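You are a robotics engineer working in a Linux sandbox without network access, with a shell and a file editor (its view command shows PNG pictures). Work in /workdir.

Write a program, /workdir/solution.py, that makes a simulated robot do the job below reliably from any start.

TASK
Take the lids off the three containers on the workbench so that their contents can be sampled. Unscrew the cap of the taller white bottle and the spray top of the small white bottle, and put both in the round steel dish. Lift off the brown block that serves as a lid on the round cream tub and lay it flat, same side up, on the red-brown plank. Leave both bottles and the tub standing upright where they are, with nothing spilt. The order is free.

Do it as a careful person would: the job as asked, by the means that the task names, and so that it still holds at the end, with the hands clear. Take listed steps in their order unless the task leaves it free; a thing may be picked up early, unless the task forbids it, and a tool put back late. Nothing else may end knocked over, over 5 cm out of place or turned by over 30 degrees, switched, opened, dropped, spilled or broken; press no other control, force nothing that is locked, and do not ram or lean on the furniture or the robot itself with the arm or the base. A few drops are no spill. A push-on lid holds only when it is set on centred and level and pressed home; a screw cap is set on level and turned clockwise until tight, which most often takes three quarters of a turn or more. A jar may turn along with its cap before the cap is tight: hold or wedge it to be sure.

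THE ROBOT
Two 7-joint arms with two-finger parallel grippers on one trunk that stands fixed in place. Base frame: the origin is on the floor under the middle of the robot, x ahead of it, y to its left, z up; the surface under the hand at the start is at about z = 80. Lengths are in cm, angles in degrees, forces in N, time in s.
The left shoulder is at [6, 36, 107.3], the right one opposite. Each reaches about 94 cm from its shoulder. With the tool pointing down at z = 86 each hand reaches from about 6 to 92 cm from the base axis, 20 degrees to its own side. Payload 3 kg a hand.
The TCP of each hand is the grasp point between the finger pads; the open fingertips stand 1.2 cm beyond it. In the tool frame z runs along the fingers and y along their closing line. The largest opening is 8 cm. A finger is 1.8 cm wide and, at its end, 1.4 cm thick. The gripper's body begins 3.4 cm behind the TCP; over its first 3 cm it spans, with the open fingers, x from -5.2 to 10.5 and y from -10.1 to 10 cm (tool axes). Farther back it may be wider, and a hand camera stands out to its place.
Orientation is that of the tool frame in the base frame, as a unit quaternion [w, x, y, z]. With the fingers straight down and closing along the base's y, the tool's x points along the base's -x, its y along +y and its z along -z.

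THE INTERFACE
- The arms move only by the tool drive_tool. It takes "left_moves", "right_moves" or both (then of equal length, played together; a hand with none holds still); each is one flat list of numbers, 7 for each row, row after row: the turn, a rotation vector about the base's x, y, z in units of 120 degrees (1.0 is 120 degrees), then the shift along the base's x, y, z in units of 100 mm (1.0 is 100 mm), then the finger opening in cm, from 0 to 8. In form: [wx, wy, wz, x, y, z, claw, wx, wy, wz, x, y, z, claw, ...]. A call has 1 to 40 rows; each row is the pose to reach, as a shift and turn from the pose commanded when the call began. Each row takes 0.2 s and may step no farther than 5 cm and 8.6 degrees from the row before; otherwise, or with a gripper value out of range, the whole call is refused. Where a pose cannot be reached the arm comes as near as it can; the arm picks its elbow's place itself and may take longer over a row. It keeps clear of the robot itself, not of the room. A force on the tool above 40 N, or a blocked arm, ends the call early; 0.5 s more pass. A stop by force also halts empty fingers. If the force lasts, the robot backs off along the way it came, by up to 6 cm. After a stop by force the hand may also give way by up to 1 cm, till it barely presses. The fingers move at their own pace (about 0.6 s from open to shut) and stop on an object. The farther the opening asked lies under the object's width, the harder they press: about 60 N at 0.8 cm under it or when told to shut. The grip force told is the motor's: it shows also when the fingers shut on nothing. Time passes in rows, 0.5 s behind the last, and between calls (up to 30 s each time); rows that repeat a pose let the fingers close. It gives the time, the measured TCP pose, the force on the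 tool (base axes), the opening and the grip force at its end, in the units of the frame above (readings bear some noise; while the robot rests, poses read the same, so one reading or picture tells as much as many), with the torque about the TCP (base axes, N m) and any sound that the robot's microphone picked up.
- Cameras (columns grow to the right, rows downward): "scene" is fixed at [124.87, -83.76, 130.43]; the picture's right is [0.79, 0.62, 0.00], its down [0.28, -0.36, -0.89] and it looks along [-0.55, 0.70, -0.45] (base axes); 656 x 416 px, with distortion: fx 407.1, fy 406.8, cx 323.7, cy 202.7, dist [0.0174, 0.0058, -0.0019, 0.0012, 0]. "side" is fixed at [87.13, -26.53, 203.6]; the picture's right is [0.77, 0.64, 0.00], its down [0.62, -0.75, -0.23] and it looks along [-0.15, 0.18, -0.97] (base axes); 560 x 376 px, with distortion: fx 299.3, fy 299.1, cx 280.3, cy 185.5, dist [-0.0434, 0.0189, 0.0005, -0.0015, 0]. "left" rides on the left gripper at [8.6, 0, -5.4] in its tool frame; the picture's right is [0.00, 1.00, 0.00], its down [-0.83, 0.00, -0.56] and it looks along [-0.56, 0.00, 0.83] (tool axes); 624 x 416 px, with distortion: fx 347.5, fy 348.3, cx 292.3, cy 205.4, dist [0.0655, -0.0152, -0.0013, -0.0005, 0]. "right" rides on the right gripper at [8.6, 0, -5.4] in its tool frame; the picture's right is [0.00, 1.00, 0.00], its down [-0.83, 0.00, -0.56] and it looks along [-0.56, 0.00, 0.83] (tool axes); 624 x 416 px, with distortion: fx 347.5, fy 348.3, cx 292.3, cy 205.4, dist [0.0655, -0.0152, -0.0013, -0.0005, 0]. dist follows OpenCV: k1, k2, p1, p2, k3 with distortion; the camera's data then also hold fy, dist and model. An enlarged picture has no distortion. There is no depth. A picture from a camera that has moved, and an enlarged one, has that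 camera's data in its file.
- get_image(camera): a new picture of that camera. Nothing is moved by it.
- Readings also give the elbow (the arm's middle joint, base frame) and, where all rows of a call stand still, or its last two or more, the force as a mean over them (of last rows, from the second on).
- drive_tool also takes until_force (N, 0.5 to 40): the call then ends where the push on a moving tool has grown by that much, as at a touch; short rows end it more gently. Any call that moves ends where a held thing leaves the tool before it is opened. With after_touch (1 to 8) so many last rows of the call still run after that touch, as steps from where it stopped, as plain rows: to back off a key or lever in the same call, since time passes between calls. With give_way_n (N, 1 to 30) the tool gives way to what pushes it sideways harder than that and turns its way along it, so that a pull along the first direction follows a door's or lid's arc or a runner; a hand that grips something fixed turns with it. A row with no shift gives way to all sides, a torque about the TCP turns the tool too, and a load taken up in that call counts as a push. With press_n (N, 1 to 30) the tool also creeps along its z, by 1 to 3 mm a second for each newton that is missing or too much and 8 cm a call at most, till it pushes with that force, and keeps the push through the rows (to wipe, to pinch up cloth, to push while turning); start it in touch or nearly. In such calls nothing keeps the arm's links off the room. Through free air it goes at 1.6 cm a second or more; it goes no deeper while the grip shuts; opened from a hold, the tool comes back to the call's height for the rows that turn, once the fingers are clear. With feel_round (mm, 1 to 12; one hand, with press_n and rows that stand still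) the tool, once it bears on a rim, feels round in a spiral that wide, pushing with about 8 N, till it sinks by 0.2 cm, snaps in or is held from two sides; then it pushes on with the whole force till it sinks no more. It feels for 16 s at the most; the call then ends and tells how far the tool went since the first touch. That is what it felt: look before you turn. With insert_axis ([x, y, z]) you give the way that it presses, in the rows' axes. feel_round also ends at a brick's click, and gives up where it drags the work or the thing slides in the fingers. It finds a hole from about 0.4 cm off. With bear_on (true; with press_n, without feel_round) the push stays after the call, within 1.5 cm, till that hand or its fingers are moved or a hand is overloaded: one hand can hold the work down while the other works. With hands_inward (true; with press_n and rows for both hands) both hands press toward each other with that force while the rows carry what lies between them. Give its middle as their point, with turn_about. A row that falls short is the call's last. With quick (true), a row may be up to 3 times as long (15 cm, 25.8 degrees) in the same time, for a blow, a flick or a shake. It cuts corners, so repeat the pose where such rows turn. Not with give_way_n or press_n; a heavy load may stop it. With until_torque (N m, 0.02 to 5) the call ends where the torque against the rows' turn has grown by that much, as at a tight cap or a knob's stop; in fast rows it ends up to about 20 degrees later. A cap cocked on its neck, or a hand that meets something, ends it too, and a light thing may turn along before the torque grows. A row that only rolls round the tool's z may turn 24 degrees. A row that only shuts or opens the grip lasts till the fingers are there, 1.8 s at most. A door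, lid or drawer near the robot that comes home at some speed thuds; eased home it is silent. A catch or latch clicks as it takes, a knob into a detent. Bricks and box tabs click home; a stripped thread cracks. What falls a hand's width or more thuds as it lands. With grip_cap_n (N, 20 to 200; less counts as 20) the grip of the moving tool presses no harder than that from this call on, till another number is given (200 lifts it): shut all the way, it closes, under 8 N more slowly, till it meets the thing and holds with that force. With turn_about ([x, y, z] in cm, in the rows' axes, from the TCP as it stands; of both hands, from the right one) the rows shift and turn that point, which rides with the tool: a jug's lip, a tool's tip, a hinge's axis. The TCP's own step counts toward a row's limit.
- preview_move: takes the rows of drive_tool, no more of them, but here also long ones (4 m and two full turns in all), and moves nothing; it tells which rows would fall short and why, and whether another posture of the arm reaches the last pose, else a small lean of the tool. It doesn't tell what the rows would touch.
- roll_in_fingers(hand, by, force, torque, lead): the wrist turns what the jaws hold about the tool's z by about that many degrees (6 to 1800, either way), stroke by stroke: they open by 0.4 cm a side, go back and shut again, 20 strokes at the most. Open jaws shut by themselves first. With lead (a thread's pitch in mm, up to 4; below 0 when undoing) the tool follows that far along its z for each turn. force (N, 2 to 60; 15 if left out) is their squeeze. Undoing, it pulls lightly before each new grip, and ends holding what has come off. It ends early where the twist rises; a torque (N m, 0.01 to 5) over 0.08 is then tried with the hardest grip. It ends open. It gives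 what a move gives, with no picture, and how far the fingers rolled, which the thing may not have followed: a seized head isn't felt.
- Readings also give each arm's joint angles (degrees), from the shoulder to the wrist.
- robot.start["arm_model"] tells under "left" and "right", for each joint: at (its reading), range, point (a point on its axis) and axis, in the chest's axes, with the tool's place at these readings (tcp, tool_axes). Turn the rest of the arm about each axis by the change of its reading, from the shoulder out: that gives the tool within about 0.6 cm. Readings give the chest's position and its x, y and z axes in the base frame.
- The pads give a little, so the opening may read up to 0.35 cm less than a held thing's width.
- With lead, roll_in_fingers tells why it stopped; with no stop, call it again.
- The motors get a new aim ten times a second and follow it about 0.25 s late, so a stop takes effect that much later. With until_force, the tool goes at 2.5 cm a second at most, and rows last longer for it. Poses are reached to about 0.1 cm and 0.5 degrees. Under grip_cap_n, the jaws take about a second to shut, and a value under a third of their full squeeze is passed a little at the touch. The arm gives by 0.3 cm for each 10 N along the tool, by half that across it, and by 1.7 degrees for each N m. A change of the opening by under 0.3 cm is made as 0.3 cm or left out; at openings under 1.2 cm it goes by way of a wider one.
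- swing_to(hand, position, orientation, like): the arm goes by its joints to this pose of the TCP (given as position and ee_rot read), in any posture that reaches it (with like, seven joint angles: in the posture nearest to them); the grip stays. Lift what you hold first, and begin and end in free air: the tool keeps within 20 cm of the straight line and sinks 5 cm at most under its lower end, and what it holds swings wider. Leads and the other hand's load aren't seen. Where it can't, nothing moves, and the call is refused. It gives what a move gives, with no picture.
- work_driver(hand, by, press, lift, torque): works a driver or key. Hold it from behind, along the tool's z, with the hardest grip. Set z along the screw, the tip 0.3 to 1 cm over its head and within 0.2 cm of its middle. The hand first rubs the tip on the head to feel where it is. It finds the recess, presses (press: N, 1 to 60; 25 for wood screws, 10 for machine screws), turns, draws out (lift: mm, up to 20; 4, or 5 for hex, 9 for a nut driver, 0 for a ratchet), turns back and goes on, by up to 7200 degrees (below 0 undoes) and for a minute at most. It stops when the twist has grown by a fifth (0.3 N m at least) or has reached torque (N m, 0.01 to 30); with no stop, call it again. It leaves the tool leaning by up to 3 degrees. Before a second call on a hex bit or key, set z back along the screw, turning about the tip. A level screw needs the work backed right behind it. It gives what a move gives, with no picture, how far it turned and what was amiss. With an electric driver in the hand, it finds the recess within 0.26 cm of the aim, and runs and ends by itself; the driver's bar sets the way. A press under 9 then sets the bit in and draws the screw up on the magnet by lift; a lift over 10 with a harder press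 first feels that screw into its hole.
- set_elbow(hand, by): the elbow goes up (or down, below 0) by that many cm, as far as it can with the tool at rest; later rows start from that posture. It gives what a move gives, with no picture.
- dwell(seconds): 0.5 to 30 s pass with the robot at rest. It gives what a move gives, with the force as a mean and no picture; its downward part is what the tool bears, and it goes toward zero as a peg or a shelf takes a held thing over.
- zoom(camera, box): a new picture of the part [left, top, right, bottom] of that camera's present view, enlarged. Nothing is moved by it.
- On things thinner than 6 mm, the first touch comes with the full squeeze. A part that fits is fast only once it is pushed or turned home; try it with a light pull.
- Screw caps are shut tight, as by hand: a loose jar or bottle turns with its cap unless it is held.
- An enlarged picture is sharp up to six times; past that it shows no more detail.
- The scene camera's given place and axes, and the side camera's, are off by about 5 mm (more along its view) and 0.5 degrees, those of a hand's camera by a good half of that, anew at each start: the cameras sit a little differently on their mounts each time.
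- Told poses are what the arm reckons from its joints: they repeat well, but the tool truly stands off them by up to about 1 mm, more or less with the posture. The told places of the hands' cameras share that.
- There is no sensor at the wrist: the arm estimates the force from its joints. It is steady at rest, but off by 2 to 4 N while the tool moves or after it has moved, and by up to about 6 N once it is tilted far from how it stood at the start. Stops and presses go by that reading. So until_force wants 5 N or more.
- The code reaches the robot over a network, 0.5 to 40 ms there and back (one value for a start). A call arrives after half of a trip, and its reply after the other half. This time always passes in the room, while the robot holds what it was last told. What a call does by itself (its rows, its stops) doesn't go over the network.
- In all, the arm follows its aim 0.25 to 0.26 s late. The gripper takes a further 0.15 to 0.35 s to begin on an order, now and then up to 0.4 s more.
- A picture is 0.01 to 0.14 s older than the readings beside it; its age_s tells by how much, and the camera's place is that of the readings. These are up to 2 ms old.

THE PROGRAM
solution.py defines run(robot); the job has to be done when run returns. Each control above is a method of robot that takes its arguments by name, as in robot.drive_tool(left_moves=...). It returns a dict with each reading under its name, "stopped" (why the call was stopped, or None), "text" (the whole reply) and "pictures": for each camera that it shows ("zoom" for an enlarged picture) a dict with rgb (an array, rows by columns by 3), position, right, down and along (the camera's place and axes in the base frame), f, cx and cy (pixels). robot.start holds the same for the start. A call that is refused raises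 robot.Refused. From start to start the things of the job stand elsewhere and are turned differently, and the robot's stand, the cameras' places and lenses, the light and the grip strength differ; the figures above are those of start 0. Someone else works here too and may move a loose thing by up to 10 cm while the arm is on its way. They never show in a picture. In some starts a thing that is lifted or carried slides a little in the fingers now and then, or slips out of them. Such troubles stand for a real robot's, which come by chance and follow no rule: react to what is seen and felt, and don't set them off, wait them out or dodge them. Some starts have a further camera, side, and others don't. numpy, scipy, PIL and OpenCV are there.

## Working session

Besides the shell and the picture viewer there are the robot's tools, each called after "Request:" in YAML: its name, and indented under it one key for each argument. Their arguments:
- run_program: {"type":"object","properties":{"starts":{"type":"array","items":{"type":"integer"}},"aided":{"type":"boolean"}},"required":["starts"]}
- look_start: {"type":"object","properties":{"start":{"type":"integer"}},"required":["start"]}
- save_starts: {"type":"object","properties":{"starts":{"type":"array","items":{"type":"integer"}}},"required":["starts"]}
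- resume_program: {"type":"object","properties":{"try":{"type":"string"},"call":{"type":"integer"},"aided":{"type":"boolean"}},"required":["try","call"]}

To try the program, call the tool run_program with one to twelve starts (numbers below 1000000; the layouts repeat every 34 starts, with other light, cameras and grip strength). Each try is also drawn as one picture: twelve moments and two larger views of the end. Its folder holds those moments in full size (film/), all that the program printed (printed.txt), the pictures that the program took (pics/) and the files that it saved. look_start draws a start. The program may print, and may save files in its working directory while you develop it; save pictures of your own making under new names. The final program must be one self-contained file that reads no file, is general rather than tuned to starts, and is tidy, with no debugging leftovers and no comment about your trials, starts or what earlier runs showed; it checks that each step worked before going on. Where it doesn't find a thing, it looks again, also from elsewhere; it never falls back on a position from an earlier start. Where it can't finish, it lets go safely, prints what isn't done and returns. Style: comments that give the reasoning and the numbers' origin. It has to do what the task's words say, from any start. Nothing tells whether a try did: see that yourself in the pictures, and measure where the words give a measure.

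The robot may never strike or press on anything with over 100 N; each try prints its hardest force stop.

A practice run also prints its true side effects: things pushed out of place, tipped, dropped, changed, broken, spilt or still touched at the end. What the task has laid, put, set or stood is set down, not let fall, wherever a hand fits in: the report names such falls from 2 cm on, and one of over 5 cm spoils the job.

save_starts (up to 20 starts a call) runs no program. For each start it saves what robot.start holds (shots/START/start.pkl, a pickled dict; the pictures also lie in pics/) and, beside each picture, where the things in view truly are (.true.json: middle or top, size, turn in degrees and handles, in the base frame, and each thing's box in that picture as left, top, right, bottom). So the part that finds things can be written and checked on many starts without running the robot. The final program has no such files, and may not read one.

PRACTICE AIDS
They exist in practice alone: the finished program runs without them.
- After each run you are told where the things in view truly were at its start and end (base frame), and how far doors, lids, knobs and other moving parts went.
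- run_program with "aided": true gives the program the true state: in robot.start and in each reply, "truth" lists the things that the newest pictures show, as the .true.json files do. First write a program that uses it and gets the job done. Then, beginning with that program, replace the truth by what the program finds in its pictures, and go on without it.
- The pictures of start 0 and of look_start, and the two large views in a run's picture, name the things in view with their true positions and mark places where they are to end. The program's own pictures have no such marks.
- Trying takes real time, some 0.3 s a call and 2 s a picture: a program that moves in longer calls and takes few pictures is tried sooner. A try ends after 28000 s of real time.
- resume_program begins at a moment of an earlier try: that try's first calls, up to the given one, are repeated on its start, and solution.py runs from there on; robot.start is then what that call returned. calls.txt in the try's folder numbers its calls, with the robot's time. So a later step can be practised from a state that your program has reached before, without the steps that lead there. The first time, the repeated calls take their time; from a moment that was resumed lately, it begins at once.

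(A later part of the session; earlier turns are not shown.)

```bash
cd /workdir; cat src/4_plan.py src/3b_eyes.py
```

```text
# ---------------------------------------------------------------- planning

HOLD_Z = 5.9        # the level hand's back box hangs 5.2 under the TCP, which leaves it 0.7 over the bench
STAND_OFF = 2.5     # the level hand comes down this far short of the bottle, then moves in
HOVER_Z = 23.0      # TCP height at which the hand, level or pointing down, clears the tallest thing (15.1)
CARRY_LIFT = 0.4    # a bottle is carried this far over the bench, so that it would stay upright if it slid


def posts_of(things, without=()):
    """The things as upright posts.  things maps names to (x, y, heading, height of the foot)."""
    posts = []
    for name, (x, y, heading, foot) in things.items():
        if name in without:
            continue
        if name in POSTS:
            posts += [(x, y, radius, BENCH + foot + top) for radius, top in POSTS[name]]
        else:
            size, count = (PLANK, 8) if name == "plank" else (BLOCK, 3)
            piece = size[0] / count
            for s in (np.arange(count) - (count - 1) / 2) * piece:
                centre = np.array([x, y]) + s * direction(heading)[:2]
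                posts.append((*centre, np.hypot(piece, size[1]) / 2, BENCH + foot + size[2]))
    return np.array(posts).reshape(-1, 4)


def raised(pose, height):
    return at_height(pose[0], height), pose[1]


# (TCP short of a spot, TCP height) at which that is in the middle of the picture: the camera sits
# 8.6 behind and 5.4 over the TCP and looks 34 degrees forward from straight down.
NEAR_VIEWS = ((15, 30), (8, 30), (22, 38))
HIGH_VIEWS = ((22, 38), (14, 38))


def viewpoints(xy, headings, ranges=NEAR_VIEWS):
    return [(at_height(xy[:2] - back * direction(heading)[:2], height), pointing_down(heading))
            for back, height in ranges for heading in headings]


@dataclass
class Opening:
    """How the two hands work on a bottle."""
    merit: float
    hold_heading: float
    hold_joints: np.ndarray     # right arm, hovering over its stand-off
    turn_heading: float         # left hand at the start of a stroke
    turn_lean: float
    stroke: int
    turn_joints: np.ndarray     # left arm, hovering over the top


def hold_poses(xy, heading):
    """Hover, stand-off and grasp of the holding hand."""
    grasp = at_height(xy, HOLD_Z), pointing_level(heading)
    short = grasp[0] - STAND_OFF * direction(heading), grasp[1]
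    return [raised(short, HOVER_Z), short, grasp]


def plan_strokes(left, bottle, xy, heading, posts, holder):
    """The longest stroke of the left hand over a bottle that is held along heading.  Its closing
    line stays within 45 degrees of square to the holder, so that the fingers miss that one's camera."""
    top = at_height(xy, bottle.grip_z)
    offsets = np.arange(-45, 46, 15)
    plans = []
    for facing, lean in ((heading, bottle.lean), (heading + 180, -bottle.lean)):
        poses = [(top, pointing_down(facing + offset, lean)) for offset in offsets]
        free = hand_clearance(poses, posts) >= MARGIN
        spans = [(a, b) for a, b in itertools.combinations(range(len(poses)), 2) if b - a >= 3 and free[a:b + 1].all()]
        for a, b in sorted(spans, key=lambda span: span[0] - span[1]):
            way = along([raised(poses[a], HOVER_Z), poses[a]])[:-1] + poses[a:b + 1]
            way += along([poses[b], raised(poses[b], HOVER_Z)])[1:]
            found = left.best_path(way, posts, holder)
            if found:
                stroke = int(offsets[b] - offsets[a])
                plans.append((found[0] + stroke / 45, facing + offsets[a], lean, stroke, found[1][0]))
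                break
    return max(plans, key=lambda plan: plan[0], default=None)


def plan_opening(left, right, bottle, xy, posts):
    """The best way to hold and unscrew a bottle at xy, or None."""
    holds = []
    for heading in range(-20, 121, 10):
        poses = hold_poses(xy, heading)
        if hand_clearance(poses[1:], posts).min() >= MARGIN:
            found = right.best_path(along(poses)[::-1], posts)
            if found:
                holds.append((found[0], heading, found[1]))
    plans = []
    for merit, heading, path in sorted(holds, key=lambda hold: -hold[0]):
        strokes = plan_strokes(left, bottle, xy, heading, posts, (right.balls(path[0])[0], right.radius))
        if strokes:
            plans.append(Opening(merit + strokes[0], heading, path[-1], *strokes[1:]))
        if len(plans) == 3:
            break
    return max(plans, key=lambda plan: plan.merit, default=None)


def plan_shift(left, bottle, start, end, posts, is_bare):
    """How the left hand carries a bottle by its top from start to end: (poses, joints at hover).

    It moves along the closing line only.  Should the bottle slide down and scrape the bench, the
    pads' flat faces then keep it upright; across that line it would swing in them like a hinge.
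    Where the straight way is barred, it goes round a corner and turns there."""
    start, end = np.array(start[:2]), np.array(end[:2])
    aside = direction(bearing(end - start) % 180 + 90)[:2]       # alike both ways: the way back undoes the turn
    for detour, lean in itertools.product((0, 4, -4, 8, -8), (0, -20, 20)):
        corners = [start, (start + end) / 2 + detour * aside, end] if detour else [start, end]
        legs = list(zip(corners, corners[1:]))
        line = np.vstack([np.linspace(at_height(a, 0), at_height(b, 0), 20) for a, b in legs])
        if post_clearance(line, bottle.radius, posts) < MARGIN or not all(map(is_bare, corners[1:-1])):
            continue
        plans = []
        for facing in (90, -90):
            poses = [(at_height(xy, bottle.grip_z), pointing_down(bearing(b - a) + facing, lean))
                     for a, b in legs for xy in (a, b)]
            way = along([raised(poses[0], HOVER_Z), *poses, raised(poses[-1], HOVER_Z)], step=2.5)
            found = hand_clearance(way, posts).min() >= MARGIN and left.best_path(way, posts)
            if found:
                plans.append((found[0], poses, found[1][0]))
        if plans:
            return max(plans, key=lambda plan: plan[0])[1:]
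    return None


def plan_station(left, right, bottle, xy, posts, is_bare):
    """The nearest bare spot to which a bottle can be carried and where it can be opened with room to spare."""
    fallback = None
    wider = posts + [0, 0, 0.7, 0]      # the bottle may come to stand a little off the spot
    for reach in (4, 7, 10, 14, 18, 23, 29):
        if fallback and reach > 2 * fallback[1]:
            break
        plans = []
        for heading in range(90, 331, 30):
            spot = np.asarray(xy[:2]) + reach * direction(heading)[:2]
            opening = is_bare(spot) and plan_opening(left, right, bottle, spot, wider)
            if opening and all(plan_shift(left, bottle, a, b, wider, is_bare) for a, b in ((xy, spot), (spot, xy))):
                plans.append((opening.merit, spot))
        if plans:
            merit, spot = max(plans, key=lambda plan: plan[0])
            if merit > 8.0:             # of 12 at most: gaps of 2 and more, joints with slack, long strokes
                return spot
            fallback = fallback or (spot, reach)
    return fallback and fallback[0]


def low_way(start, goal, spin, lowest, posts, load):
    """From the pose start to over the spot goal, turning by spin on the way.  The load (balls in
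    the tool frame) comes down as early as it and the hand clear the posts by 1.5, which allows for
    its sliding in the fingers; should it slip out, it then has little way to fall."""
    balls = np.vstack([HAND, load])
    shift = np.r_[goal[:2] - start[0][:2], 0.0]
    steps = np.linspace(0, 1, 2 + int(max(np.linalg.norm(shift) / 2.0, abs(spin) / 8)))
    way = [(start[0] + shift * t, turn("z", spin * t) @ start[1]) for t in steps]
    heights = np.full(len(way), lowest)
    for i, pose in enumerate(way):
        while heights[i] < HOVER_Z and hand_clearance([raised(pose, heights[i])], posts, balls)[0] < 1.5:
            heights[i] += 0.5
    heights = np.maximum.accumulate(np.maximum(heights, np.r_[heights[0], heights[:-1]])[::-1])[::-1]
    return [raised(pose, height) for pose, height in zip(way, heights)]


BLOCK_GRIP = 1.75   # TCP over the block's underside: the fingertips end 0.5 over the tub, which is the wider


def block_way(grasp, things, shift, spin):
    """From the grasp to the pose in which the block lies on the plank, shift from its middle."""
    block, plank = things["block"], things["plank"]
    corners = box_surface(-BLOCK / 2, BLOCK / 2, 3.1) @ turn("z", block[2]).T + at_height(block, block[3] + BLOCK[2] / 2)
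    load = np.c_[(corners - grasp[0]) @ grasp[1], np.zeros(len(corners))]
    goal = plank[:2] + shift * direction(plank[2])[:2]
    way = low_way(grasp, goal, spin, PLANK[2] + BLOCK_GRIP + 1.5, posts_of(things, ("block", "plank")), load)
    return way + [raised(way[-1], PLANK[2] + BLOCK_GRIP)]


def plan_block(right, things):
    """How the right hand takes the block and lays it along the plank, as near the middle as it
    reaches: (grasp pose, shift along the plank, turn of the block, joints at hover), or None."""
    block, plank = things["block"], things["plank"]
    posts = posts_of(things, ("block", "plank") + ("tub",) * int(block[3] > PLANK[2]))
    align = (plank[2] - block[2] + 90) % 180 - 90
    toward = np.sign((right.shoulder[:2] - plank[:2]) @ direction(plank[2])[:2])
    for shift, lean in itertools.product((0, 3, 6, 9, 11.5, -4, -8), (0, -12, 12, -24, 24)):
        plans = []
        for heading, spin in itertools.product((block[2], block[2] + 180), (align, align - 180 * np.sign(align))):
            grasp = at_height(block, block[3] + BLOCK_GRIP), pointing_down(heading, lean)
            way = block_way(grasp, things, toward * shift, spin)
            poses = along([raised(grasp, HOVER_Z), grasp, *way[:-1:2], way[-1], raised(way[-1], HOVER_Z)])
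            found = hand_clearance(poses, posts).min() >= MARGIN and right.best_path(poses, posts)
            if found:
                plans.append((found[0] - abs(spin) / 90, grasp, toward * shift, spin, found[1][0]))
        if plans:
            return max(plans, key=lambda plan: plan[0])[1:]
    return None


TOP_LOAD = np.array([[0.0, 0.0, 0.0, 1.5]])     # a screw top between the pads, as a ball
DISH_GRIP = DISH_FLOOR + 1.5    # TCP height for setting a top down; the fingertips stay just off the floor


def plan_dish(left, start, joints, things, taken, right):
    """The left hand's way from start to a free place in the dish, or None.  taken lists the places
    of tops that lie there; right is the other arm (its balls' centres and radii)."""
    dish, heading = things["dish"], bearing(-start[1][:, 0])
    posts = posts_of(things, ("dish", "cap", "spray top"))
    low = right[0][:, 2] < BENCH + HOVER_Z
    holder = np.c_[right[0][low, :2], right[1][low], right[0][low, 2] + right[1][low]]
    plans = []
    for spin in sorted(range(-120, 121, 30), key=abs):
        # 1.6 from the middle along the pads, so that the fingers stay on the floor (radius 3.9).
        side = 1.6 * direction(heading + spin)[:2]
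        gaps = [min([distance(dish[:2] + s * side, other) for other in taken], default=4.0) for s in (1, -1)]
        spot = dish[:2] + (side if gaps[0] >= gaps[1] else -side)
        way = low_way(start, spot, spin, 4.0, np.vstack([posts_of(things, ("cap", "spray top")), holder]), TOP_LOAD)
        down = way[-1][0], pointing_down(heading + spin)
        way += [down, raised(down, DISH_GRIP)]
        found = left.best_path(along([*way[::2], way[-1], raised(down, HOVER_Z)]), posts, right, joints)
        if found:
            plans.append((found[0] + 4 * min(max(gaps), 3.1) - abs(spin) / 90, way))
    return max(plans, key=lambda plan: plan[0])[1] if plans else None


def plan_pickup(left, name, things):
    """How the left hand takes a top off the bench: (grasp pose, joints at hover), or None.  The
    pads close across the way it lies; beside a bottle the hand leans away from that."""
    top, posts = things[name], posts_of(things, [name])
    for askew, lean in sorted(itertools.product((0, 20, -20, 45, -45, 70, -70, 90), (0, 15, -15, 30, -30, 45)),
                              key=lambda choice: abs(choice[0]) + abs(choice[1])):
        plans = []
        for heading in (top[2] + askew, top[2] + askew + 180):
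            axes = pointing_down(heading, lean)
            # The fingertips (1.2 long, 0.9 to each side) end 0.15 over the bench.
            grasp = at_height(top, top[3] + 0.15 - 1.2 * axes[2, 2] + 0.9 * abs(axes[2, 0])), axes
            poses = along([raised(grasp, HOVER_Z), grasp], step=2.5)
            found = hand_clearance(poses, posts).min() >= MARGIN / 2 and left.best_path(poses, posts - [0, 0, 0.5, 0])
            if found:
                plans.append((found[0], grasp, found[1][0]))
        if plans:
            return max(plans, key=lambda plan: plan[0])[1:]
    return None


# ---------------------------------------------------------------- finding things

WORKSPACE = np.array([[42.0, -62.0], [98.0, 80.0]])     # the part of the bench that the arms reach
MOVED = 0.8         # a thing found this far from where it was has been moved; fits are good to 0.3

# The least support of a find; straight edges and small things have more look-alikes on a workbench.
# The most distinct things come first: once known, they are blanked out for the others.
SURE = {"plank": 0.8, "tall bottle": 0.6, "dish": 0.6, "spray bottle": 0.6, "block": 0.7, "tub": 0.6,
        "cap": 0.75, "spray top": 0.75}

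# Spots that each hand looks at, and from which heading.  Together they cover the workspace from
# several sides, which the cameras' calibration needs too.
SURVEY = {"left": [((66, 48), 30), ((68, 28), -35), ((66, 18), -90)],
          "right": [((72, -34), -30), ((73, -24), 25), ((72, -12), 70)]}


class Eyes:
    """Keeps job.things true to what the hand cameras see."""

    def __init__(self, job):
        self.job, self.things = job, job.things
        self.mounts = np.zeros((2, 6))
        self.lies = {}              # top: the one of its shapes in which it was found
        self.overview = []          # the survey's views

    def view_of(self, hand, picture):
        other = self.job.other(hand)
        centres, radii = other.balls
        arm = other.kin.link < 7
        # The other arm's links and hand with 1 to spare, and all four fingers.
        balls = [np.c_[centres[arm], radii[arm] + 1], np.c_[placed(HAND, other.pose), HAND[:, 3] + 1][HAND[:, 2] < -3]]
        for either in (hand, other):
            fingers = finger_balls(either.read("finger_gap"))
            balls.append(np.c_[placed(fingers, either.pose), fingers[:, 3]])
        return View(picture, self.mounts[int(hand.side == "right")], np.vstack(balls))

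    def snap(self, hand):
        self.job.call("get_image", camera=hand.side)
        return self.view_of(hand, self.job.reading["pictures"][hand.side])

    def shapes(self, name):
        return SHAPES["open " + name if name in self.job.opened else name]

    def shape(self, name):
        return COVERS[name] if self.job.in_dish(name) else self.lies.get(name) or self.shapes(name)[0]

    def scenes(self, views, name, colour):
        """The views with the other things blanked out: they hide this one, or have its colour.
        What it stands on or in does neither."""
        under = {"block": ("tub", "plank"), **dict.fromkeys(TOPS, ("dish", "plank"))}.get(name, ("plank",))
        others = [(self.shape(key), place) for key, place in self.things.items() if key != name and key not in under]
        return [(view, view.masked(colour, others)) for view in views]

    def haunts(self, name):
        """How and where a thing may lie, as (shape, height of its foot, corners of the area)."""
        shapes = self.shapes(name)
        haunts = [(shape, 0.0, WORKSPACE) for shape in shapes]
        if name == "block":
            haunts.append((shapes[0], TUB_HEIGHT, WORKSPACE))
        if name in ("block", *TOPS) and "plank" in self.things:
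            haunts += [(shape, PLANK[2], self.things["plank"][:2] + PLANK[0] * np.array([[-0.5], [0.5]])) for shape in shapes]
        return haunts

    def rests(self, name, place):
        """Whether a thing could be at this place: on what gives its foot that height, and not inside another."""
        if name in ("block", *TOPS) and "plank" in self.things and place[3] < TUB_HEIGHT:
            off = np.abs(offset_from(self.things["plank"], place))
            if (off < PLANK[:2] / 2).all() != (place[3] > 0):
                return False
        if name in TOPS:        # not under the dish, nor some pale thing that lay there before
            if "dish" in self.things and distance(place, self.things["dish"]) < 5.0 or not self.is_bare(place, 0.5):
                return False
        solid = [key for key in (*BOTTLES, "tub") if key != name and key in self.things and key not in self.job.lost]
        return name == "block" or all(distance(place, self.things[key]) > POSTS[key][0][0] + 0.7 for key in solid)

    def find(self, name, views, area=WORKSPACE, least_seen=1.2):
        """The best fit of a thing within the area, if it is a good one."""
        fits = []
        for shape, foot, corners in self.haunts(name):
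            low, high = np.maximum(corners[0], area[0]), np.minimum(corners[1], area[1])
            if (low < high).all():
                scenes = self.scenes(views, name, shape.colour)
                places = search(scenes, shape, low, high, foot)
                fits += [fit_outline(scenes, shape, place, 2 * shape.slack) for place in places]
        fits = [fit for fit in fits if fit.seen >= least_seen and self.rests(name, fit.place)]
        best = max(fits, key=lambda fit: fit.support - 0.1 / fit.seen, default=None)
        log(self, "find", name, fits)  #dev
        return best if best and best.support >= SURE[name] else None

    def note(self, name, fit):
        if name == "dish" and name in self.things:
            for lid in filter(self.job.in_dish, TOPS):          # they go where the dish goes
                self.things[lid] = self.things[lid] + np.r_[(fit.place - self.things[name])[:2], 0, 0]
        if name == "block" and fit.place[3] == TUB_HEIGHT:
            # The block hides most of the tub, but shows where that is.
            if not self.job.knows("tub") or distance(self.things["tub"], fit.place) > 3.0:
                self.things["tub"] = np.r_[fit.place[:2], 0.0, 0.0]
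                self.job.lost.discard("tub")
        self.things[name] = fit.place
        if name in TOPS:
            self.lies[name] = fit.shape
        self.job.lost.discard(name)

    def survey(self):
        """Look the whole bench over, calibrate the cameras and find the things."""
        job, views = self.job, []
        for hand in (job.left, job.right):
            views += [self.snap(hand), *self.tour(hand, SURVEY[hand.side], HIGH_VIEWS)]
            hand.park()
        calibrate(views, self.mounts)
        self.overview = views
        for name in SURE:
            if name not in TOPS and not job.knows(name):
                job.lost.add(name)
                fit = self.find(name, views)
                if fit:
                    self.note(name, fit)
        for name, place in self.things.items():
            shape = self.shape(name)
            self.note(name, fit_outline(self.scenes(views, name, shape.colour), shape, place, 0.6))

    def tour(self, hand, stations, ranges):
        """A view from each station (spot, heading) that the arm can get to."""
        for spot, heading in stations:
            goal = hand.first_free(viewpoints(np.array(spot), (heading,), ranges))
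            if goal:
                hand.travel(*goal)
                yield self.snap(hand)

    def hunt(self, name):
        """Seek a lost thing: from several sides of where it last was, then all over the bench."""
        job, views = self.job, []
        last = self.things.pop(name, None)
        job.lost.discard(name)
        rightward = name in ("plank", "block", "tub") if last is None else last[1] < -5
        for hand in (job.right, job.left) if rightward else (job.left, job.right):
            job.other(hand).park()
            mirror = 1 if hand is job.left else -1
            near = [] if last is None else [(last[:2], mirror * heading) for heading in (-30, 25, -90, -140)]
            far = [(spot, heading - mirror * 20) for spot, heading in SURVEY[hand.side]]
            for view in self.tour(hand, near + far, NEAR_VIEWS + HIGH_VIEWS):
                views.append(view)
                fit = len(views) >= 2 and self.find(name, views[-4:])
                if fit:
                    self.note(name, fit)
                if fit or name in TOPS and self.finds_in_dish(view, name):
                    return
        raise Trouble(f"the {name} cannot be found")

    def look(self, hand, need=None):
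        """One picture: measure the thing that is needed afresh, and see whether the upright things,
        which could be knocked, are still in their places.  Gives the view."""
        view = self.snap(hand)
        if need:
            self.follow(view, need, needed=True)
        for name in (*BOTTLES, "tub", "dish"):
            if name != need and name in self.things and view.depth(at_height(self.things[name], 0)) < 65:
                self.follow(view, name, needed=False)
        if need in self.job.lost:
            raise Trouble(f"the {need} is not where it was")
        return view

    def follow(self, view, name, needed):
        """Update a thing's place from one view.  One that is only seen in passing, maybe from afar,
        keeps its place unless it has clearly left it."""
        shape, place = self.shape(name), self.things[name]
        scenes = self.scenes([view], name, shape.colour)
        fit = fit_outline(scenes, shape, place, 2 * shape.slack)
        log(self, "follow" if needed else "passing", name, [fit])  #dev
        if fit.seen * (1 - fit.blank) < (0.05 if needed else 0.4):
            return                                  # out of sight, or against the pale floor: nothing new is known
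        near = distance(fit.place, place) < 2 * MOVED
        if fit.support < ((SURE[name] - 0.1) * (1 - fit.blank) if near else SURE[name]):
            # Its outline is not there.  The task says that things are moved by 10 at most.
            fit = self.find(name, [view], place[:2] + [[-13], [13]], least_seen=0.5)
        if fit and (needed or distance(fit.place, place) > 2 * MOVED):
            self.note(name, fit)
        elif not fit and (needed or self.is_gone(view, scenes[0][1], shape, place)):
            self.job.lost.add(name)

    @staticmethod
    def is_gone(view, image, shape, place):
        """Whether the bench shows where the thing should be."""
        points, _ = view.outline(shape, place, 40)
        inside = sample(image, view.project((points + points.mean(0)) / 2))
        return np.sum(inside < 0.15) > 0.5 * np.isfinite(inside).sum()

    def finds_in_dish(self, view, lid):
        """Whether a top lies in the dish; its place is noted if it was not known.  The steel is as
        pale as the tops, but shades smoothly: a top's sharp edges cover a tenth of the floor."""
        if not self.job.knows("dish"):
            return False
        floor = box_surface((-3.2, -3.2, 0), (3.2, 3.2, 0), 0.1)
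        floor = at_height(self.things["dish"], DISH_FLOOR) + floor[np.linalg.norm(floor, axis=1) < 3.2]
        sharp = sample(self.scenes([view], lid, "sharp")[0][1], view.project(floor)) > 0.05
        log(self, "dish", lid, sharp.mean())  #dev
        # From low down, the rim and the floor's own edge would get in the way.
        if sharp.mean() < 0.02 or unit(view.position - floor[0])[2] < 0.75:
            return False
        if not self.job.in_dish(lid):
            self.things[lid] = np.r_[floor[sharp, :2].mean(0), 0.0, DISH_FLOOR]
            self.job.lost.discard(lid)
        return True

    def top_is_on(self, view, name):
        """Whether a bottle that is seen from above ends in a face as white as its flank.  An open
        neck, or the bench behind it, is less than half as white."""
        place, (body, *_, top) = self.things[name], SHAPES[name][0].parts
        face = view.project(at_height(place, top[:, 2].max()) + lathe((0.45, 0))[::4])
        flank = view.project(at_height(place, 0) + body * [0.5, 0.5, 1])
        white = np.exp(view.maps["grey"]) * view.maps["pale"]
        return np.nanmean(sample(white, face)) > 0.65 * np.nanpercentile(sample(white, flank), 80)

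    def is_bare(self, spot, radius=4.0):
        """Whether the survey showed bench all round a spot, but for where the known things stand."""
        def bench_share(points):
            pale = np.array([sample(view.masked("pale"), view.project(points)) for view in self.overview])
            known = post_clearance(points[:, None], 0.0, posts_of(self.things)) < 1.0
            return np.where(known, 1.0, (pale < 0.3).sum(0) / np.maximum(np.isfinite(pale).sum(0), 1))

        # The floor takes on the bench's colour in patches, so the bench's near edge is judged along its length.
        line = np.linspace(*(at_height((min(spot[0] - radius, 65), y), 0) for y in (-50, 65)), 60)
        ring = at_height(spot, 0) + lathe((radius / 2, 0), (radius, 0))[::4]
        return bool(np.mean(bench_share(line) > 0.6) > 0.7 and (bench_share(ring) > 0.3).all())
```

```bash
cd /workdir; cat src/5_motion.py; cat dev/logger.py dev/inj_drop.py dev/sum.py dev/ed.py
```

```text
# ---------------------------------------------------------------- moving the hands

ROW_TIME = 0.2


class Hand:
    """One arm's controls.  rig holds the robot, its last readings and the known things."""

    def __init__(self, rig, side):
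        self.rig, self.side = rig, side
        self.kin = Kinematics(rig.reading, side)
        self.aim = self.pose            # the commanded pose, from which drive_tool's rows count
        self.claw = 8.0

    def read(self, name):
        return np.array(self.rig.reading[f"{self.side}_{name}"])

    @property
    def pose(self):
        w, x, y, z = self.read("ee_rot")
        return self.read("position"), Rotation.from_quat([x, y, z, w]).as_matrix()

    @property
    def joints(self):
        return self.read("joint angles")

    @property
    def balls(self):
        return self.kin.balls(self.joints)[0], self.kin.radius

    def holds(self, width):
        """Whether the fingers press on something about that wide (the pads give by up to 0.35)."""
        return -0.5 < self.read("finger_gap") - width < 0.4 and self.read("finger_force") > 8

    def drive(self, poses, **options):
        """Play the poses as rows.  Gives why the robot stopped early, or None."""
        for first in range(0, len(poses), 40):
            rows = [[*Rotation.from_matrix(axes @ self.aim[1].T).as_rotvec(degrees=True) / 120,
                     *(position - self.aim[0]) / 10, self.claw] for position, axes in poses[first:first + 40]]
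            stopped = self.rig.call("drive_tool", **{f"{self.side}_moves": np.ravel(rows).tolist()}, **options)
            self.aim = self.pose if stopped else poses[first:first + 40][-1]
            if stopped:
                return stopped
        return None

    def go(self, *poses, step=4.0, **options):
        """Go through the poses along straight lines; anything met on the way is trouble."""
        stopped = self.drive(along([self.aim, *poses], step, 8.0)[1:], **options)
        miss = np.linalg.norm(self.pose[0] - poses[-1][0])
        if stopped or miss > 1.0:
            self.aim = self.pose
            raise Trouble(f"the {self.side} hand did not arrive: {stopped or 'out of reach'}")

    def nudge(self, shift, **options):
        self.go((self.aim[0] + shift, self.aim[1]), **options)

    def rise(self, height=HOVER_Z):
        if self.aim[0][2] < BENCH + height - 0.5:
            self.go(raised(self.aim, height))

    def set_claw(self, opening, force=None):
        self.claw = opening
        self.drive([self.aim], **({"grip_cap_n": force} if force else {}))

    def release(self):
        """Open by 1 only and slide the pads off backward: a thing can cling to a pad for a few
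        seconds, and a finger that opened wide would take it along."""
        self.set_claw(min(8.0, float(self.read("finger_gap")) + 1.0))
        back = UP if self.aim[1][2, 2] < -0.5 else -self.aim[1][:, 2]
        self.nudge(STAND_OFF * back, step=0.8)

    def glide(self, pose, speed):
        """A straight move that starts and ends softly and peaks at that speed in cm/s."""
        (start, axes), shift = self.aim, pose[0] - self.aim[0]
        ramp = np.linspace(0, np.pi, 4 + int(np.pi / 2 * np.linalg.norm(shift) / (ROW_TIME * speed)))
        stopped = self.drive([(start + shift * t, axes) for t in (1 - np.cos(ramp[1:])) / 2])
        if stopped:
            raise Trouble(f"the {self.side} hand did not arrive: {stopped}")

    def touch_down(self, height):
        """Lower to that TCP height and up to 0.2 beyond, ending at the first touch.  The force
        reading wanders by up to 4 in motion, hence 7."""
        if self.aim[0][2] > BENCH + height + 1.5:
            self.go(raised(self.aim, height + 1.2), step=2.0)
        return self.drive(between(self.aim, raised(self.aim, height - 0.2), 0.16, 8.0), until_force=7)

    def travel(self, pose, joints):
        """Go to a pose in free air and take up that posture.  The arm swings by its joints, at the
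        lowest of several heights at which the swing keeps 3 from everything."""
        posts, other = posts_of(self.rig.things), self.rig.other(self).balls
        best = None
        for height in (HOVER_Z, HOVER_Z + 7, HOVER_Z + 14, HOVER_Z + 22):
            ends = [self.kin.follow(along([end, raised(end, max(height, end[0][2] - BENCH))]), q)
                    for end, q in ((self.aim, self.joints), (pose, joints))]
            if all(len(end) for end in ends):
                swing = np.linspace(ends[0][0, -1], ends[1][0, -1], 25)
                room = self.kin.room(swing, posts, other)
                if best is None or room > best[0]:
                    best = room, height, swing
                if room >= 3:
                    break
        # From a tight spot, a swing that gets no tighter will do.
        if best is None or best[0] < min(0.0, self.kin.room(self.joints[None], posts, other) - 0.5):
            raise Trouble(f"no free way for the {self.side} hand")
        _, height, swing = best
        self.rise(height)
        # Short swings cannot stray far from the way that was checked.
        pieces = int(np.ceil(max(1.0, np.abs(swing[-1] - swing[0])[:6].max() / 70)))
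        for q in np.linspace(swing[0], swing[-1], pieces + 1)[1:]:
            position, axes = self.kin.pose(q)
            x, y, z, w = Rotation.from_matrix(axes).as_quat()
            stopped = self.rig.call("swing_to", hand=self.side, position=position.tolist(),
                                    orientation=[float(v) for v in (w, x, y, z)], like=q.tolist())
            self.aim = self.pose
            if stopped:
                raise Trouble(f"the {self.side} arm's swing was stopped: {stopped}")
        self.go(pose)

    def first_free(self, poses, clear_of=None):
        """The first of the poses that the arm reaches with room to spare, as (pose, joints), or None."""
        posts, other = posts_of(self.rig.things), self.rig.other(self).balls
        for pose in poses:
            paths = [path for path in self.kin.follow([pose], np.vstack([self.joints, self.kin.guesses(pose)]))
                     if self.kin.room(path, posts, other) >= 3
                     and (clear_of is None or self.kin.room(path, posts, clear_of) >= 3)]
            if paths:
                # An upright elbow (joint 3 near 0) first, then the shortest swing.
                path = min(paths, key=lambda p: 3 * abs(p[0, 2]) + np.abs(p[0] - self.joints).max() / 3)
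                return pose, path[0]
        return None

    def visit(self, poses, clear_of=None):
        goal = self.first_free(poses, clear_of)
        if goal is None:
            raise Trouble(f"the {self.side} hand finds no place to go")
        self.travel(*goal)

    def park(self):
        """Out of the other arm's way: high up in front of its own shoulder."""
        y = self.kin.shoulder[1]
        poses = [(at_height((42, y + np.sign(y) * out), 38), pointing_down(0)) for out in (4, 14)]
        if np.linalg.norm(self.aim[0] - poses[0][0]) > 0.1:
            self.visit(poses)


NAMES={'refill bottle':'tall bottle','small spray bottle':'spray bottle','steel parts dish':'dish','screw tub':'tub','sanding block':'block','hardwood plank':'plank','bottle cap':'cap','sprayer collar':'spray top'}
def flog(*a):
    with open('log.txt','a') as f: print(*a,file=f)
DEV={'n':0,'k':0,'all':{},'fits':''}
def truth_of(r):
    return {NAMES[t['name']]:t for t in r.get('truth',[]) if t['name'] in NAMES}
def log(eyes,tag,name,fits):
    if tag=='dish': return flog(f"     p{DEV['k']} sharp {name} s{fits:.3f} v1")
    A=DEV['all']; fits=sorted(fits,key=lambda f:-f.support)
    def d(f): return f"s{f.support/max(.01,1-f.blank*(tag!='find')):.2f} v{f.seen:.1f}"+(f" e{distance(f.place,A[name]['centre']):.2f}" if name in A else '')
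    if tag=='find': flog(f"   find p{DEV['k']} {name}:",' | '.join(f"{f.place.round(1)} {f.shape.colour}{len(f.shape.headings)} "+d(f) for f in fits[:2]))
    elif tag=='follow': flog(f"     p{DEV['k']} {name} {d(fits[0])}")
    elif fits[0].seen>=.4 and fits[0].support<.6: flog(f"     p{DEV['k']} passing {name} {d(fits[0])}")
def dbg(tag,v,hand):
    if tag=='step': flog('STEP',v,'call',DEV['n'],'t',hand.rig.reading['t'])
    elif tag=='released':
        if v in TOPS: hand.rig.eyes.snap(hand)
    else: flog('     ',tag,v if isinstance(v,str) else round(v,2),hand.read('contact_force'),hand.read('wrist_torque')[2],hand.read('finger_gap'))
def instrument(job):
    import pickle,traceback
    call=job.call; DEV['all'].update(truth_of(job.reading)); pickle.dump(job.robot.start,open('v000.pkl','wb'))
    def wrapped(control,**a):
        hands=(job.left,job.right); before={h.side:h.pose for h in hands}
        out=call(control,**a); DEV['n']+=1; r=job.reading; T=truth_of(r); P=DEV['all']
        where='/'.join(f.name for f in traceback.extract_stack()[-5:-1])
        if out and not('touch_down' in where and '40' not in out): flog('   STOP call',DEV['n'],where,out[:110])
        for k,t in T.items():
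            if k in P:
                c0,c1=np.array(P[k]['centre']),np.array(t['centre'])
                near=[h for h in hands if np.linalg.norm(before[h.side][0]-c0)<9 and h.claw==0]
                ds=[np.linalg.norm(c1-c0)]+[np.linalg.norm((c1-h.pose[0])@h.pose[1]-(c0-before[h.side][0])@before[h.side][1]) for h in near]
                if min(ds)>0.45 and not(k=='spray top' and c1[2]<82 and min(ds)<1.2):
                    flog('JUMP call',DEV['n'],where,k,'held' if near else '',round(min(ds),1),P[k]['centre'],t['centre'],t['tilt'])
        P.update(T)
        if control=='get_image':
            DEV['k']+=1
            d={k:v for k,v in r.items() if k!='text'}; d.update(all=dict(P),tag=where,side=a['camera'],things=dict(job.things),opened=set(job.opened),mounts=job.eyes.mounts.copy())
            pickle.dump(d,open(f"v{DEV['k']:03d}.pkl",'wb'))
        return out
    job.call=wrapped

_carry=Job.carry; _dropped=set()
def carry(self,hand,name,way):
    if name in _dropped or name not in DROP: return _carry(self,hand,name,way)
    _dropped.add(name); rng=np.random.default_rng(int(abs(self.robot.start['right_position'][0]*100))+len(name))
    k=max(1,int(len(way)*rng.uniform(.25,.8))); _carry(self,hand,name,way[:k]); flog('DROP',name,hand.pose[0])
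    hand.set_claw(min(8,float(hand.read('finger_gap'))+1.5)); hand.drive([hand.aim]*5); hand.claw=0.0
    _carry(self,hand,name,way[k:k+3] or way[-1:])
    raise Trouble('injected drop')
Job.carry=carry
DROP=('cap','spray top','block')
import sys,glob,re,collections
S=collections.defaultdict(list)
for d in sorted(glob.glob(f'/workdir/runs/{sys.argv[1]}_start*')):
    try: L=open(d+'/log.txt').read().splitlines()
    except OSError: continue
    print('==',d.split('/')[-1],'|',open(d+'/printed.txt').read().strip()[-400:].replace('\n',' | '))
    for l in L:
        if 'STOP' in l or 'JUMP' in l or ('find' in l and 'p8 ' not in l): print('  ',l[:200])
        m=re.match(r'\s+(find )?p\d+ ([a-z ]+?):? (\[.*?\] \w+ )?s([\d.]+) v([\d.]+)( e([\d.]+))?',l)
        if m and not m[2].startswith('passing'): S[(m[1] or '')+m[2]].append((float(m[4]),float(m[7] or 0),d[-3:]+l.split()[0]))
        m=re.match(r'\s+pull ([\d.]+)',l)
        if m: S['pull'].append((float(m[1]),0,''))
for k,v in S.items():
    if k=='pull': print(k,sorted({x[0] for x in v if .38<x[0]<.66}))
    else: print(k,len(v),'low',[(x[0],x[2]) for x in sorted(v)[:3]],'err',sorted(x[1] for x in v)[-3:])
def sub(f,*pairs):
    f='/workdir/src/'+f+'.py'; s=open(f).read()
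    for a,b in zip(pairs[::2],pairs[1::2]):
        assert s.count(a)==1,(f,s.count(a),a); s=s.replace(a,b)
    open(f,'w').write(s)
```

```bash
cd /workdir; cat src/6_task.py
```

```text
# ---------------------------------------------------------------- the job

CARRY_STEP = 2.0    # cm a row with a load: slow enough that a thing that slips out does not roll far
IN_PLACE = 1.2      # a bottle this near to its spot is left there


class Job:
    def __init__(self, robot):
        self.robot, self.reading = robot, dict(robot.start)
        self.left, self.right = Hand(self, "left"), Hand(self, "right")
        self.things = {}            # name: (x, y, heading, height of the foot over the bench)
        self.lost = set()           # things that have left their place there and have to be sought
        self.opened = set()         # bottles whose top is off
        self.homes = {}             # bottle: where it stood before a hand took hold of it

    def call(self, control, **arguments):
        try:
            self.reading.update(getattr(self.robot, control)(**arguments))
        except self.robot.Refused as refusal:
            raise Trouble(f"{control} was refused: {refusal}") from refusal
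        return self.reading["stopped"]

    def other(self, hand):
        return self.right if hand is self.left else self.left

    def knows(self, name):
        return name in self.things and name not in self.lost

    def in_dish(self, name):
        return name in TOPS and self.knows(name) and self.things[name][3] == DISH_FLOOR

    def view(self, hand, name):
        """Look at a thing from over the bench, once whatever was lost has been sought."""
        if name not in self.things:
            self.lost.add(name)
        for key in SURE:
            if key in self.lost and key not in TOPS:
                self.eyes.hunt(key)
        self.other(hand).park()
        headings = (-30, -60, 0, 30, -90) if hand is self.left else (20, 0, 50, -30)
        hand.visit(viewpoints(self.things[name], headings))
        return self.eyes.look(hand, need=name)

    def confirm(self, hand, name, planned, measure=True):
        """Look again on the way to a thing; gives its fresh place unless it or a neighbour has been moved."""
        self.eyes.look(hand, need=name if measure else None)
        for key, place in planned.items():
            moved = (key in self.lost and key not in TOPS) or distance(self.things[key], place) > MOVED
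            if moved and distance(place, planned[name]) < 45:
                raise Trouble(f"the {key} has been moved")
        return self.things[name]

    def in_hand(self, hand, name):
        """Note a thing as hanging in the hand.  It counts as lost until it has been set down: if it
        slips out, the search begins here."""
        position, axes = hand.pose
        foot = position[2] - BENCH - (BLOCK_GRIP if name == "block" else 1.0)
        self.things[name] = np.array([*position[:2], bearing(axes[:, 1]) + 90, foot])
        self.lost.add(name)

    def carry(self, hand, name, way):
        try:
            hand.go(*way, step=CARRY_STEP)
        finally:
            self.in_hand(hand, name)

    def set_down(self, hand, name, height, width, foot):
        """Lower the thing in the hand until it touches, let go and rise."""
        hand.touch_down(height)
        if not hand.holds(width):
            raise Trouble(f"the {name} slipped out")
        self.things[name][3] = foot
        self.lost.discard(name)
        hand.release()
        hand.rise()

    # ------------------------------------------------------------ the block

    def block_is_laid(self):
        """Whether it lies on the plank, with its middle so far in that nothing juts out."""
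        if not (self.knows("block") and self.knows("plank")):
            return False
        block = self.things["block"]
        return block[3] == PLANK[2] and (np.abs(offset_from(self.things["plank"], block)) < (PLANK - BLOCK)[:2] / 2).all()

    def lay_block(self):
        hand = self.right
        self.view(hand, "plank")
        self.view(hand, "block")
        if self.block_is_laid():
            return
        planned = dict(self.things)
        plan = plan_block(hand.kin, planned)
        if plan is None:
            raise Trouble("no way to take the block to the plank")
        grasp, shift, spin, joints = plan
        hand.set_claw(8.0)
        hand.travel(raised(grasp, HOVER_Z), joints)
        for over in (HOVER_Z - planned["block"][3] - BLOCK_GRIP, 5.5):
            hand.go((grasp[0] + over * UP, grasp[1]))
            block = self.confirm(hand, "block", planned)
            grasp = np.r_[block[:2], grasp[0][2]], grasp[1]
        hand.go((grasp[0] + 4 * UP, grasp[1]))
        hand.go(grasp, until_force=10)
        hand.set_claw(0.0, force=200)
        if not hand.holds(BLOCK[1]):
            raise Trouble("the fingers missed the block")
        way = block_way(grasp, self.things, shift, spin)
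        self.carry(hand, "block", way[:-1])
        try:
            self.confirm(hand, "plank", {"plank": planned["plank"]})
        except Trouble:
            self.carry(hand, "block", way[-2::-1])      # back to where it lay safely
            raise
        self.set_down(hand, "block", PLANK[2] + BLOCK_GRIP, BLOCK[1], PLANK[2])
        self.eyes.look(hand, need="block")
        self.view(hand, "plank")
        if not self.block_is_laid():
            raise Trouble("the block does not lie squarely on the plank")

    # ------------------------------------------------------------ the bottles

    def shift_bottle(self, name, goal):
        """Carry a bottle by its top to goal, just clear of the bench."""
        hand, bottle = self.left, BOTTLES[name]
        planned = dict(self.things)
        bare = name in self.opened      # then it is taken by the neck: slimmer, and with the shoulder just below
        height, width = bottle.grip_z + 0.25 * bare, 2 * bottle.lid_radius - 0.4 * bare
        plan = plan_shift(hand.kin, bottle, planned[name], goal, posts_of(planned, [name]), self.eyes.is_bare)
        if plan is None:
            raise Trouble(f"no free way to carry the {name}")
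        poses, joints = plan
        axes = poses[0][1]
        hand.set_claw(6.0)
        hand.travel((at_height(planned[name], HOVER_Z), axes), joints)
        place = self.confirm(hand, name, planned)
        hand.go((at_height(place, height + 4.5), axes))
        place = self.confirm(hand, name, planned)
        hand.go((at_height(place, height), axes), until_force=10)
        hand.set_claw(0.0, force=200)
        if not hand.holds(width):
            raise Trouble(f"the fingers missed the {name}")
        self.homes.setdefault(name, place[:2])
        try:
            hand.nudge(CARRY_LIFT * UP)
            for start, end in zip(poses[::2], poses[1::2]):
                hand.go((hand.aim[0], start[1]))
                hand.glide(raised(end, height + CARRY_LIFT), speed=6.0)
        finally:
            self.things[name] = np.array([*hand.pose[0][:2], 0.0, 0.0])
            hand.drive([raised(hand.aim, height)])
        hand.release()
        hand.rise()
        self.eyes.look(hand, need=name)
        if distance(self.things[name], goal) > IN_PLACE:
            raise Trouble(f"the {name} did not get there")

    def hold_bottle(self, name, plan):
        """Bring the right hand's fingers round the bottle while the left hand's camera watches."""
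        hand, planned = self.right, dict(self.things)
        hover, short, _ = hold_poses(planned[name], plan.hold_heading)
        holder = hand.kin.balls(plan.hold_joints)[0], hand.kin.radius
        self.left.visit(viewpoints(planned[name], (-90, -60, -120, -30)), clear_of=holder)
        hand.set_claw(8.0)
        hand.travel(hover, plan.hold_joints)
        place = self.confirm(self.left, name, planned)
        _, short, _ = hold_poses(place, plan.hold_heading)
        hand.go(raised(short, 17.0))
        self.confirm(self.left, name, planned)
        hand.go(short, step=1.5)
        place = self.confirm(hand, name, planned)
        hand.go(hold_poses(place, plan.hold_heading)[2], step=1.0)
        hand.set_claw(0.0, force=200)
        if not hand.holds(2 * BOTTLES[name].radius):
            raise Trouble(f"the holding hand missed the {name}")
        self.homes.setdefault(name, place[:2])

    def unscrew(self, name, plan):
        """Turn the top off stroke by stroke; ends with it in the left hand, clear of the neck."""
        hand, bottle = self.left, BOTTLES[name]
        planned = dict(self.things)
        top = at_height(self.right.aim[0], bottle.grip_z)       # the holding pads have centred the bottle
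        first = pointing_down(plan.turn_heading, plan.turn_lean)
        open_claw = 2 * bottle.lid_radius + 1.2
        hand.set_claw(open_claw + 0.6)
        hand.travel(raised((top, first), HOVER_Z), plan.turn_joints)
        self.confirm(hand, name, planned, measure=False)
        hand.go((top + 4.5 * UP, first))
        hand.go((top, first), until_force=10)
        pitch = 0.4 * plan.stroke / 360         # the thread rises 0.4 a turn
        for turned in range(0, 900, plan.stroke):
            hand.set_claw(0.0, force=200)
            if not hand.holds(2 * bottle.lid_radius):
                raise Trouble(f"the fingers missed the {bottle.lid}")
            # Once the top is loose, 0.25 more than the thread's rise keeps a pull of 3 on it, so
            # that it comes off where the thread ends instead of being wrenched there.
            loose = turned >= 45
            shares = np.linspace(0, 1, int(plan.stroke / 7.5) + 1)[1:]
            rows = [(top + (pitch + 0.25 * loose) * min(1.0, 0.4 + share) * UP, turn("z", share * plan.stroke) @ first)
                    for share in shares]
            hand.drive(rows, **({"until_torque": 0.6} if loose else {}))
            dbg("stroke", name, hand)  #dev
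            # Pulled by 0.7, a top that is still on its thread follows by 0.45 at most.
            before = hand.pose[0][2]
            hand.drive([(hand.aim[0] + 0.7 * UP, hand.aim[1])])
            dbg("pull", hand.pose[0][2] - before, hand)  #dev
            if hand.pose[0][2] - before > 0.48:
                stopped = hand.drive(between(hand.aim, raised(hand.aim, bottle.grip_z + 2.5), 0.5, 8.0), until_force=10)
                if not hand.holds(2 * bottle.lid_radius):
                    raise Trouble(f"the {bottle.lid} slipped out")
                if not stopped:
                    self.opened.add(name)
                    return
            hand.drive([(top + pitch * UP, hand.aim[1])])
            hand.set_claw(open_claw)
            top = top + pitch * UP * (turned < 360)
            hand.go((top, first))
        raise Trouble(f"the {bottle.lid} does not come off")

    def put_in_dish(self, lid):
        """Set the top in the left hand down in the dish, following the dish if that has been moved."""
        hand, width = self.left, float(self.left.read("finger_gap"))
        self.in_hand(hand, lid)
        for _ in range(3):
            dish = self.things["dish"]
            taken = [self.things[key] for key in filter(self.in_dish, TOPS)]
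            way = plan_dish(hand.kin, hand.aim, hand.joints, self.things, taken, self.right.balls)
            if way is None:
                raise Trouble("no way to the dish")
            self.carry(hand, lid, way[:-1])
            try:
                self.eyes.look(hand, need="dish")
            except Trouble:
                self.carry(hand, lid, [raised(hand.aim, HOVER_Z + 5)])       # for a wider view
                self.eyes.look(hand, need="dish")
                continue
            if distance(self.things["dish"], dish) < MOVED:
                break
        else:
            raise Trouble("the dish does not stay in one place")
        self.set_down(hand, lid, DISH_GRIP, width, DISH_FLOOR)
        if not self.eyes.finds_in_dish(self.eyes.look(hand, need="dish"), lid):
            self.lost.add(lid)
            raise Trouble(f"the {lid} does not show in the dish")

    def let_go_of_bottle(self):
        hand = self.right
        hand.release()
        hand.set_claw(8.0)
        hand.rise()

    def open_bottle(self, name):
        bottle, arms = BOTTLES[name], (self.left.kin, self.right.kin)
        self.view(self.left, "dish")
        view = self.view(self.left, name)
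        if name in self.homes and not self.eyes.top_is_on(view, name):      # it came off in a failed attempt
            self.opened.add(name)
            return
        plan = plan_opening(*arms, bottle, self.things[name][:2], posts_of(self.things, [name]))
        if plan is None:
            spot = plan_station(*arms, bottle, self.things[name][:2], posts_of(self.things, [name]), self.eyes.is_bare)
            if spot is None:
                raise Trouble(f"no spot where both hands can work on the {name}")
            self.shift_bottle(name, spot)
            plan = plan_opening(*arms, bottle, self.things[name][:2], posts_of(self.things, [name]))
            if plan is None:
                raise Trouble(f"the hands cannot work on the {name} here")
        self.hold_bottle(name, plan)
        self.unscrew(name, plan)
        self.put_in_dish(bottle.lid)
        self.left.park()
        self.let_go_of_bottle()

    def fetch_top(self, name):
        """Find the bottle's top, which has slipped out, and put it in the dish."""
        hand, lid = self.left, BOTTLES[name].lid
        if self.eyes.top_is_on(self.view(hand, name), name):        # it fell back on the neck
            self.opened.discard(name)
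            self.things.pop(lid, None)
            return
        if self.eyes.finds_in_dish(self.view(hand, "dish"), lid):
            return
        if not self.knows(lid):
            self.eyes.hunt(lid)
        if self.in_dish(lid):
            return
        self.view(hand, lid)
        planned = dict(self.things)
        plan = plan_pickup(hand.kin, lid, planned)
        if plan is None:
            raise Trouble(f"no way to take the {lid} where it lies")
        grasp, joints = plan
        hand.set_claw(5.0)
        hand.travel(raised(grasp, HOVER_Z), joints)
        for over in (14.0, 5.0):
            hand.go((grasp[0] + over * UP, grasp[1]))
            grasp = np.r_[self.confirm(hand, lid, planned)[:2], grasp[0][2]], grasp[1]
        hand.go((grasp[0] + 3.5 * UP, grasp[1]))
        hand.go(grasp, until_force=10)
        hand.set_claw(0.0, force=200)
        if hand.read("finger_gap") < 1.0:
            raise Trouble(f"the fingers missed the {lid}")
        self.put_in_dish(lid)

    def put_back(self, name):
        self.view(self.left, name)
        if distance(self.things[name], self.homes[name]) > IN_PLACE:
            self.shift_bottle(name, self.homes[name])
        del self.homes[name]

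    # ------------------------------------------------------------ the whole

    def withdraw(self, hand):
        """Set down what the hand holds, let go and get clear."""
        hand.aim = hand.pose
        if hand.aim[1][2, 2] > -0.5 and hand.aim[0][2] < BENCH + 10:
            self.let_go_of_bottle()
        elif hand.aim[0][2] < BENCH + HOVER_Z - 0.5 or hand.claw == 0:
            if hand.claw == 0 and hand.read("finger_gap") > 1.0:
                hand.drive(between(hand.aim, raised(hand.aim, 1.3), 0.4, 8.0), until_force=7)
            hand.release()
            hand.rise()
        hand.park()

    def steps_left(self):
        """What is still to do, as (what that means, step, its arguments)."""
        if not self.eyes.overview:
            return [("the bench has not been looked over", self.eyes.survey)]
        steps = [] if self.block_is_laid() else [("the block is not on the plank", self.lay_block)]
        for name, bottle in BOTTLES.items():
            if name not in self.opened:
                steps.append((f"the {name} is still shut", self.open_bottle, name))
            elif not self.in_dish(bottle.lid):
                steps.append((f"the {bottle.lid} is not in the dish", self.fetch_top, name))
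            if name in self.homes:
                steps.append((f"the {name} is not back in its place", self.put_back, name))
        return steps

    def inspect(self):
        """Look the finished work over; whatever is amiss shows up in steps_left."""
        for name in (*BOTTLES, "dish"):
            self.view(self.left, name)
        for name in ("tub", "plank", "block"):
            self.view(self.right, name)

    def work(self):
        failures = collections.Counter()
        inspected = False
        while True:
            # A step that has failed twice waits for the others, which may clear its way.
            steps = [step for step in self.steps_left() if failures[step[0]] < 5]
            steps.sort(key=lambda step: failures[step[0]] // 2)
            if not steps and (inspected or failures["inspect"] >= 2):
                return
            label, step, *arguments = steps[0] if steps else ("inspect", self.inspect)
            dbg("step", label, self.left)  #dev
            try:
                step(*arguments)
                inspected = not steps
            except Trouble as trouble:
                print(f"{trouble}; looking again")
                failures[label] += 1
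                self.get_clear()

    def get_clear(self):
        """Withdraw both hands, the upper one first."""
        for hand in (self.left, self.right):
            try:
                self.withdraw(hand)
            except Trouble as trouble:
                print(trouble)


def run(robot):
    job = Job(robot)
    instrument(job)  #dev
    job.work()
    job.get_clear()
    for label, *_ in job.steps_left():
        print("not done:", label)
```

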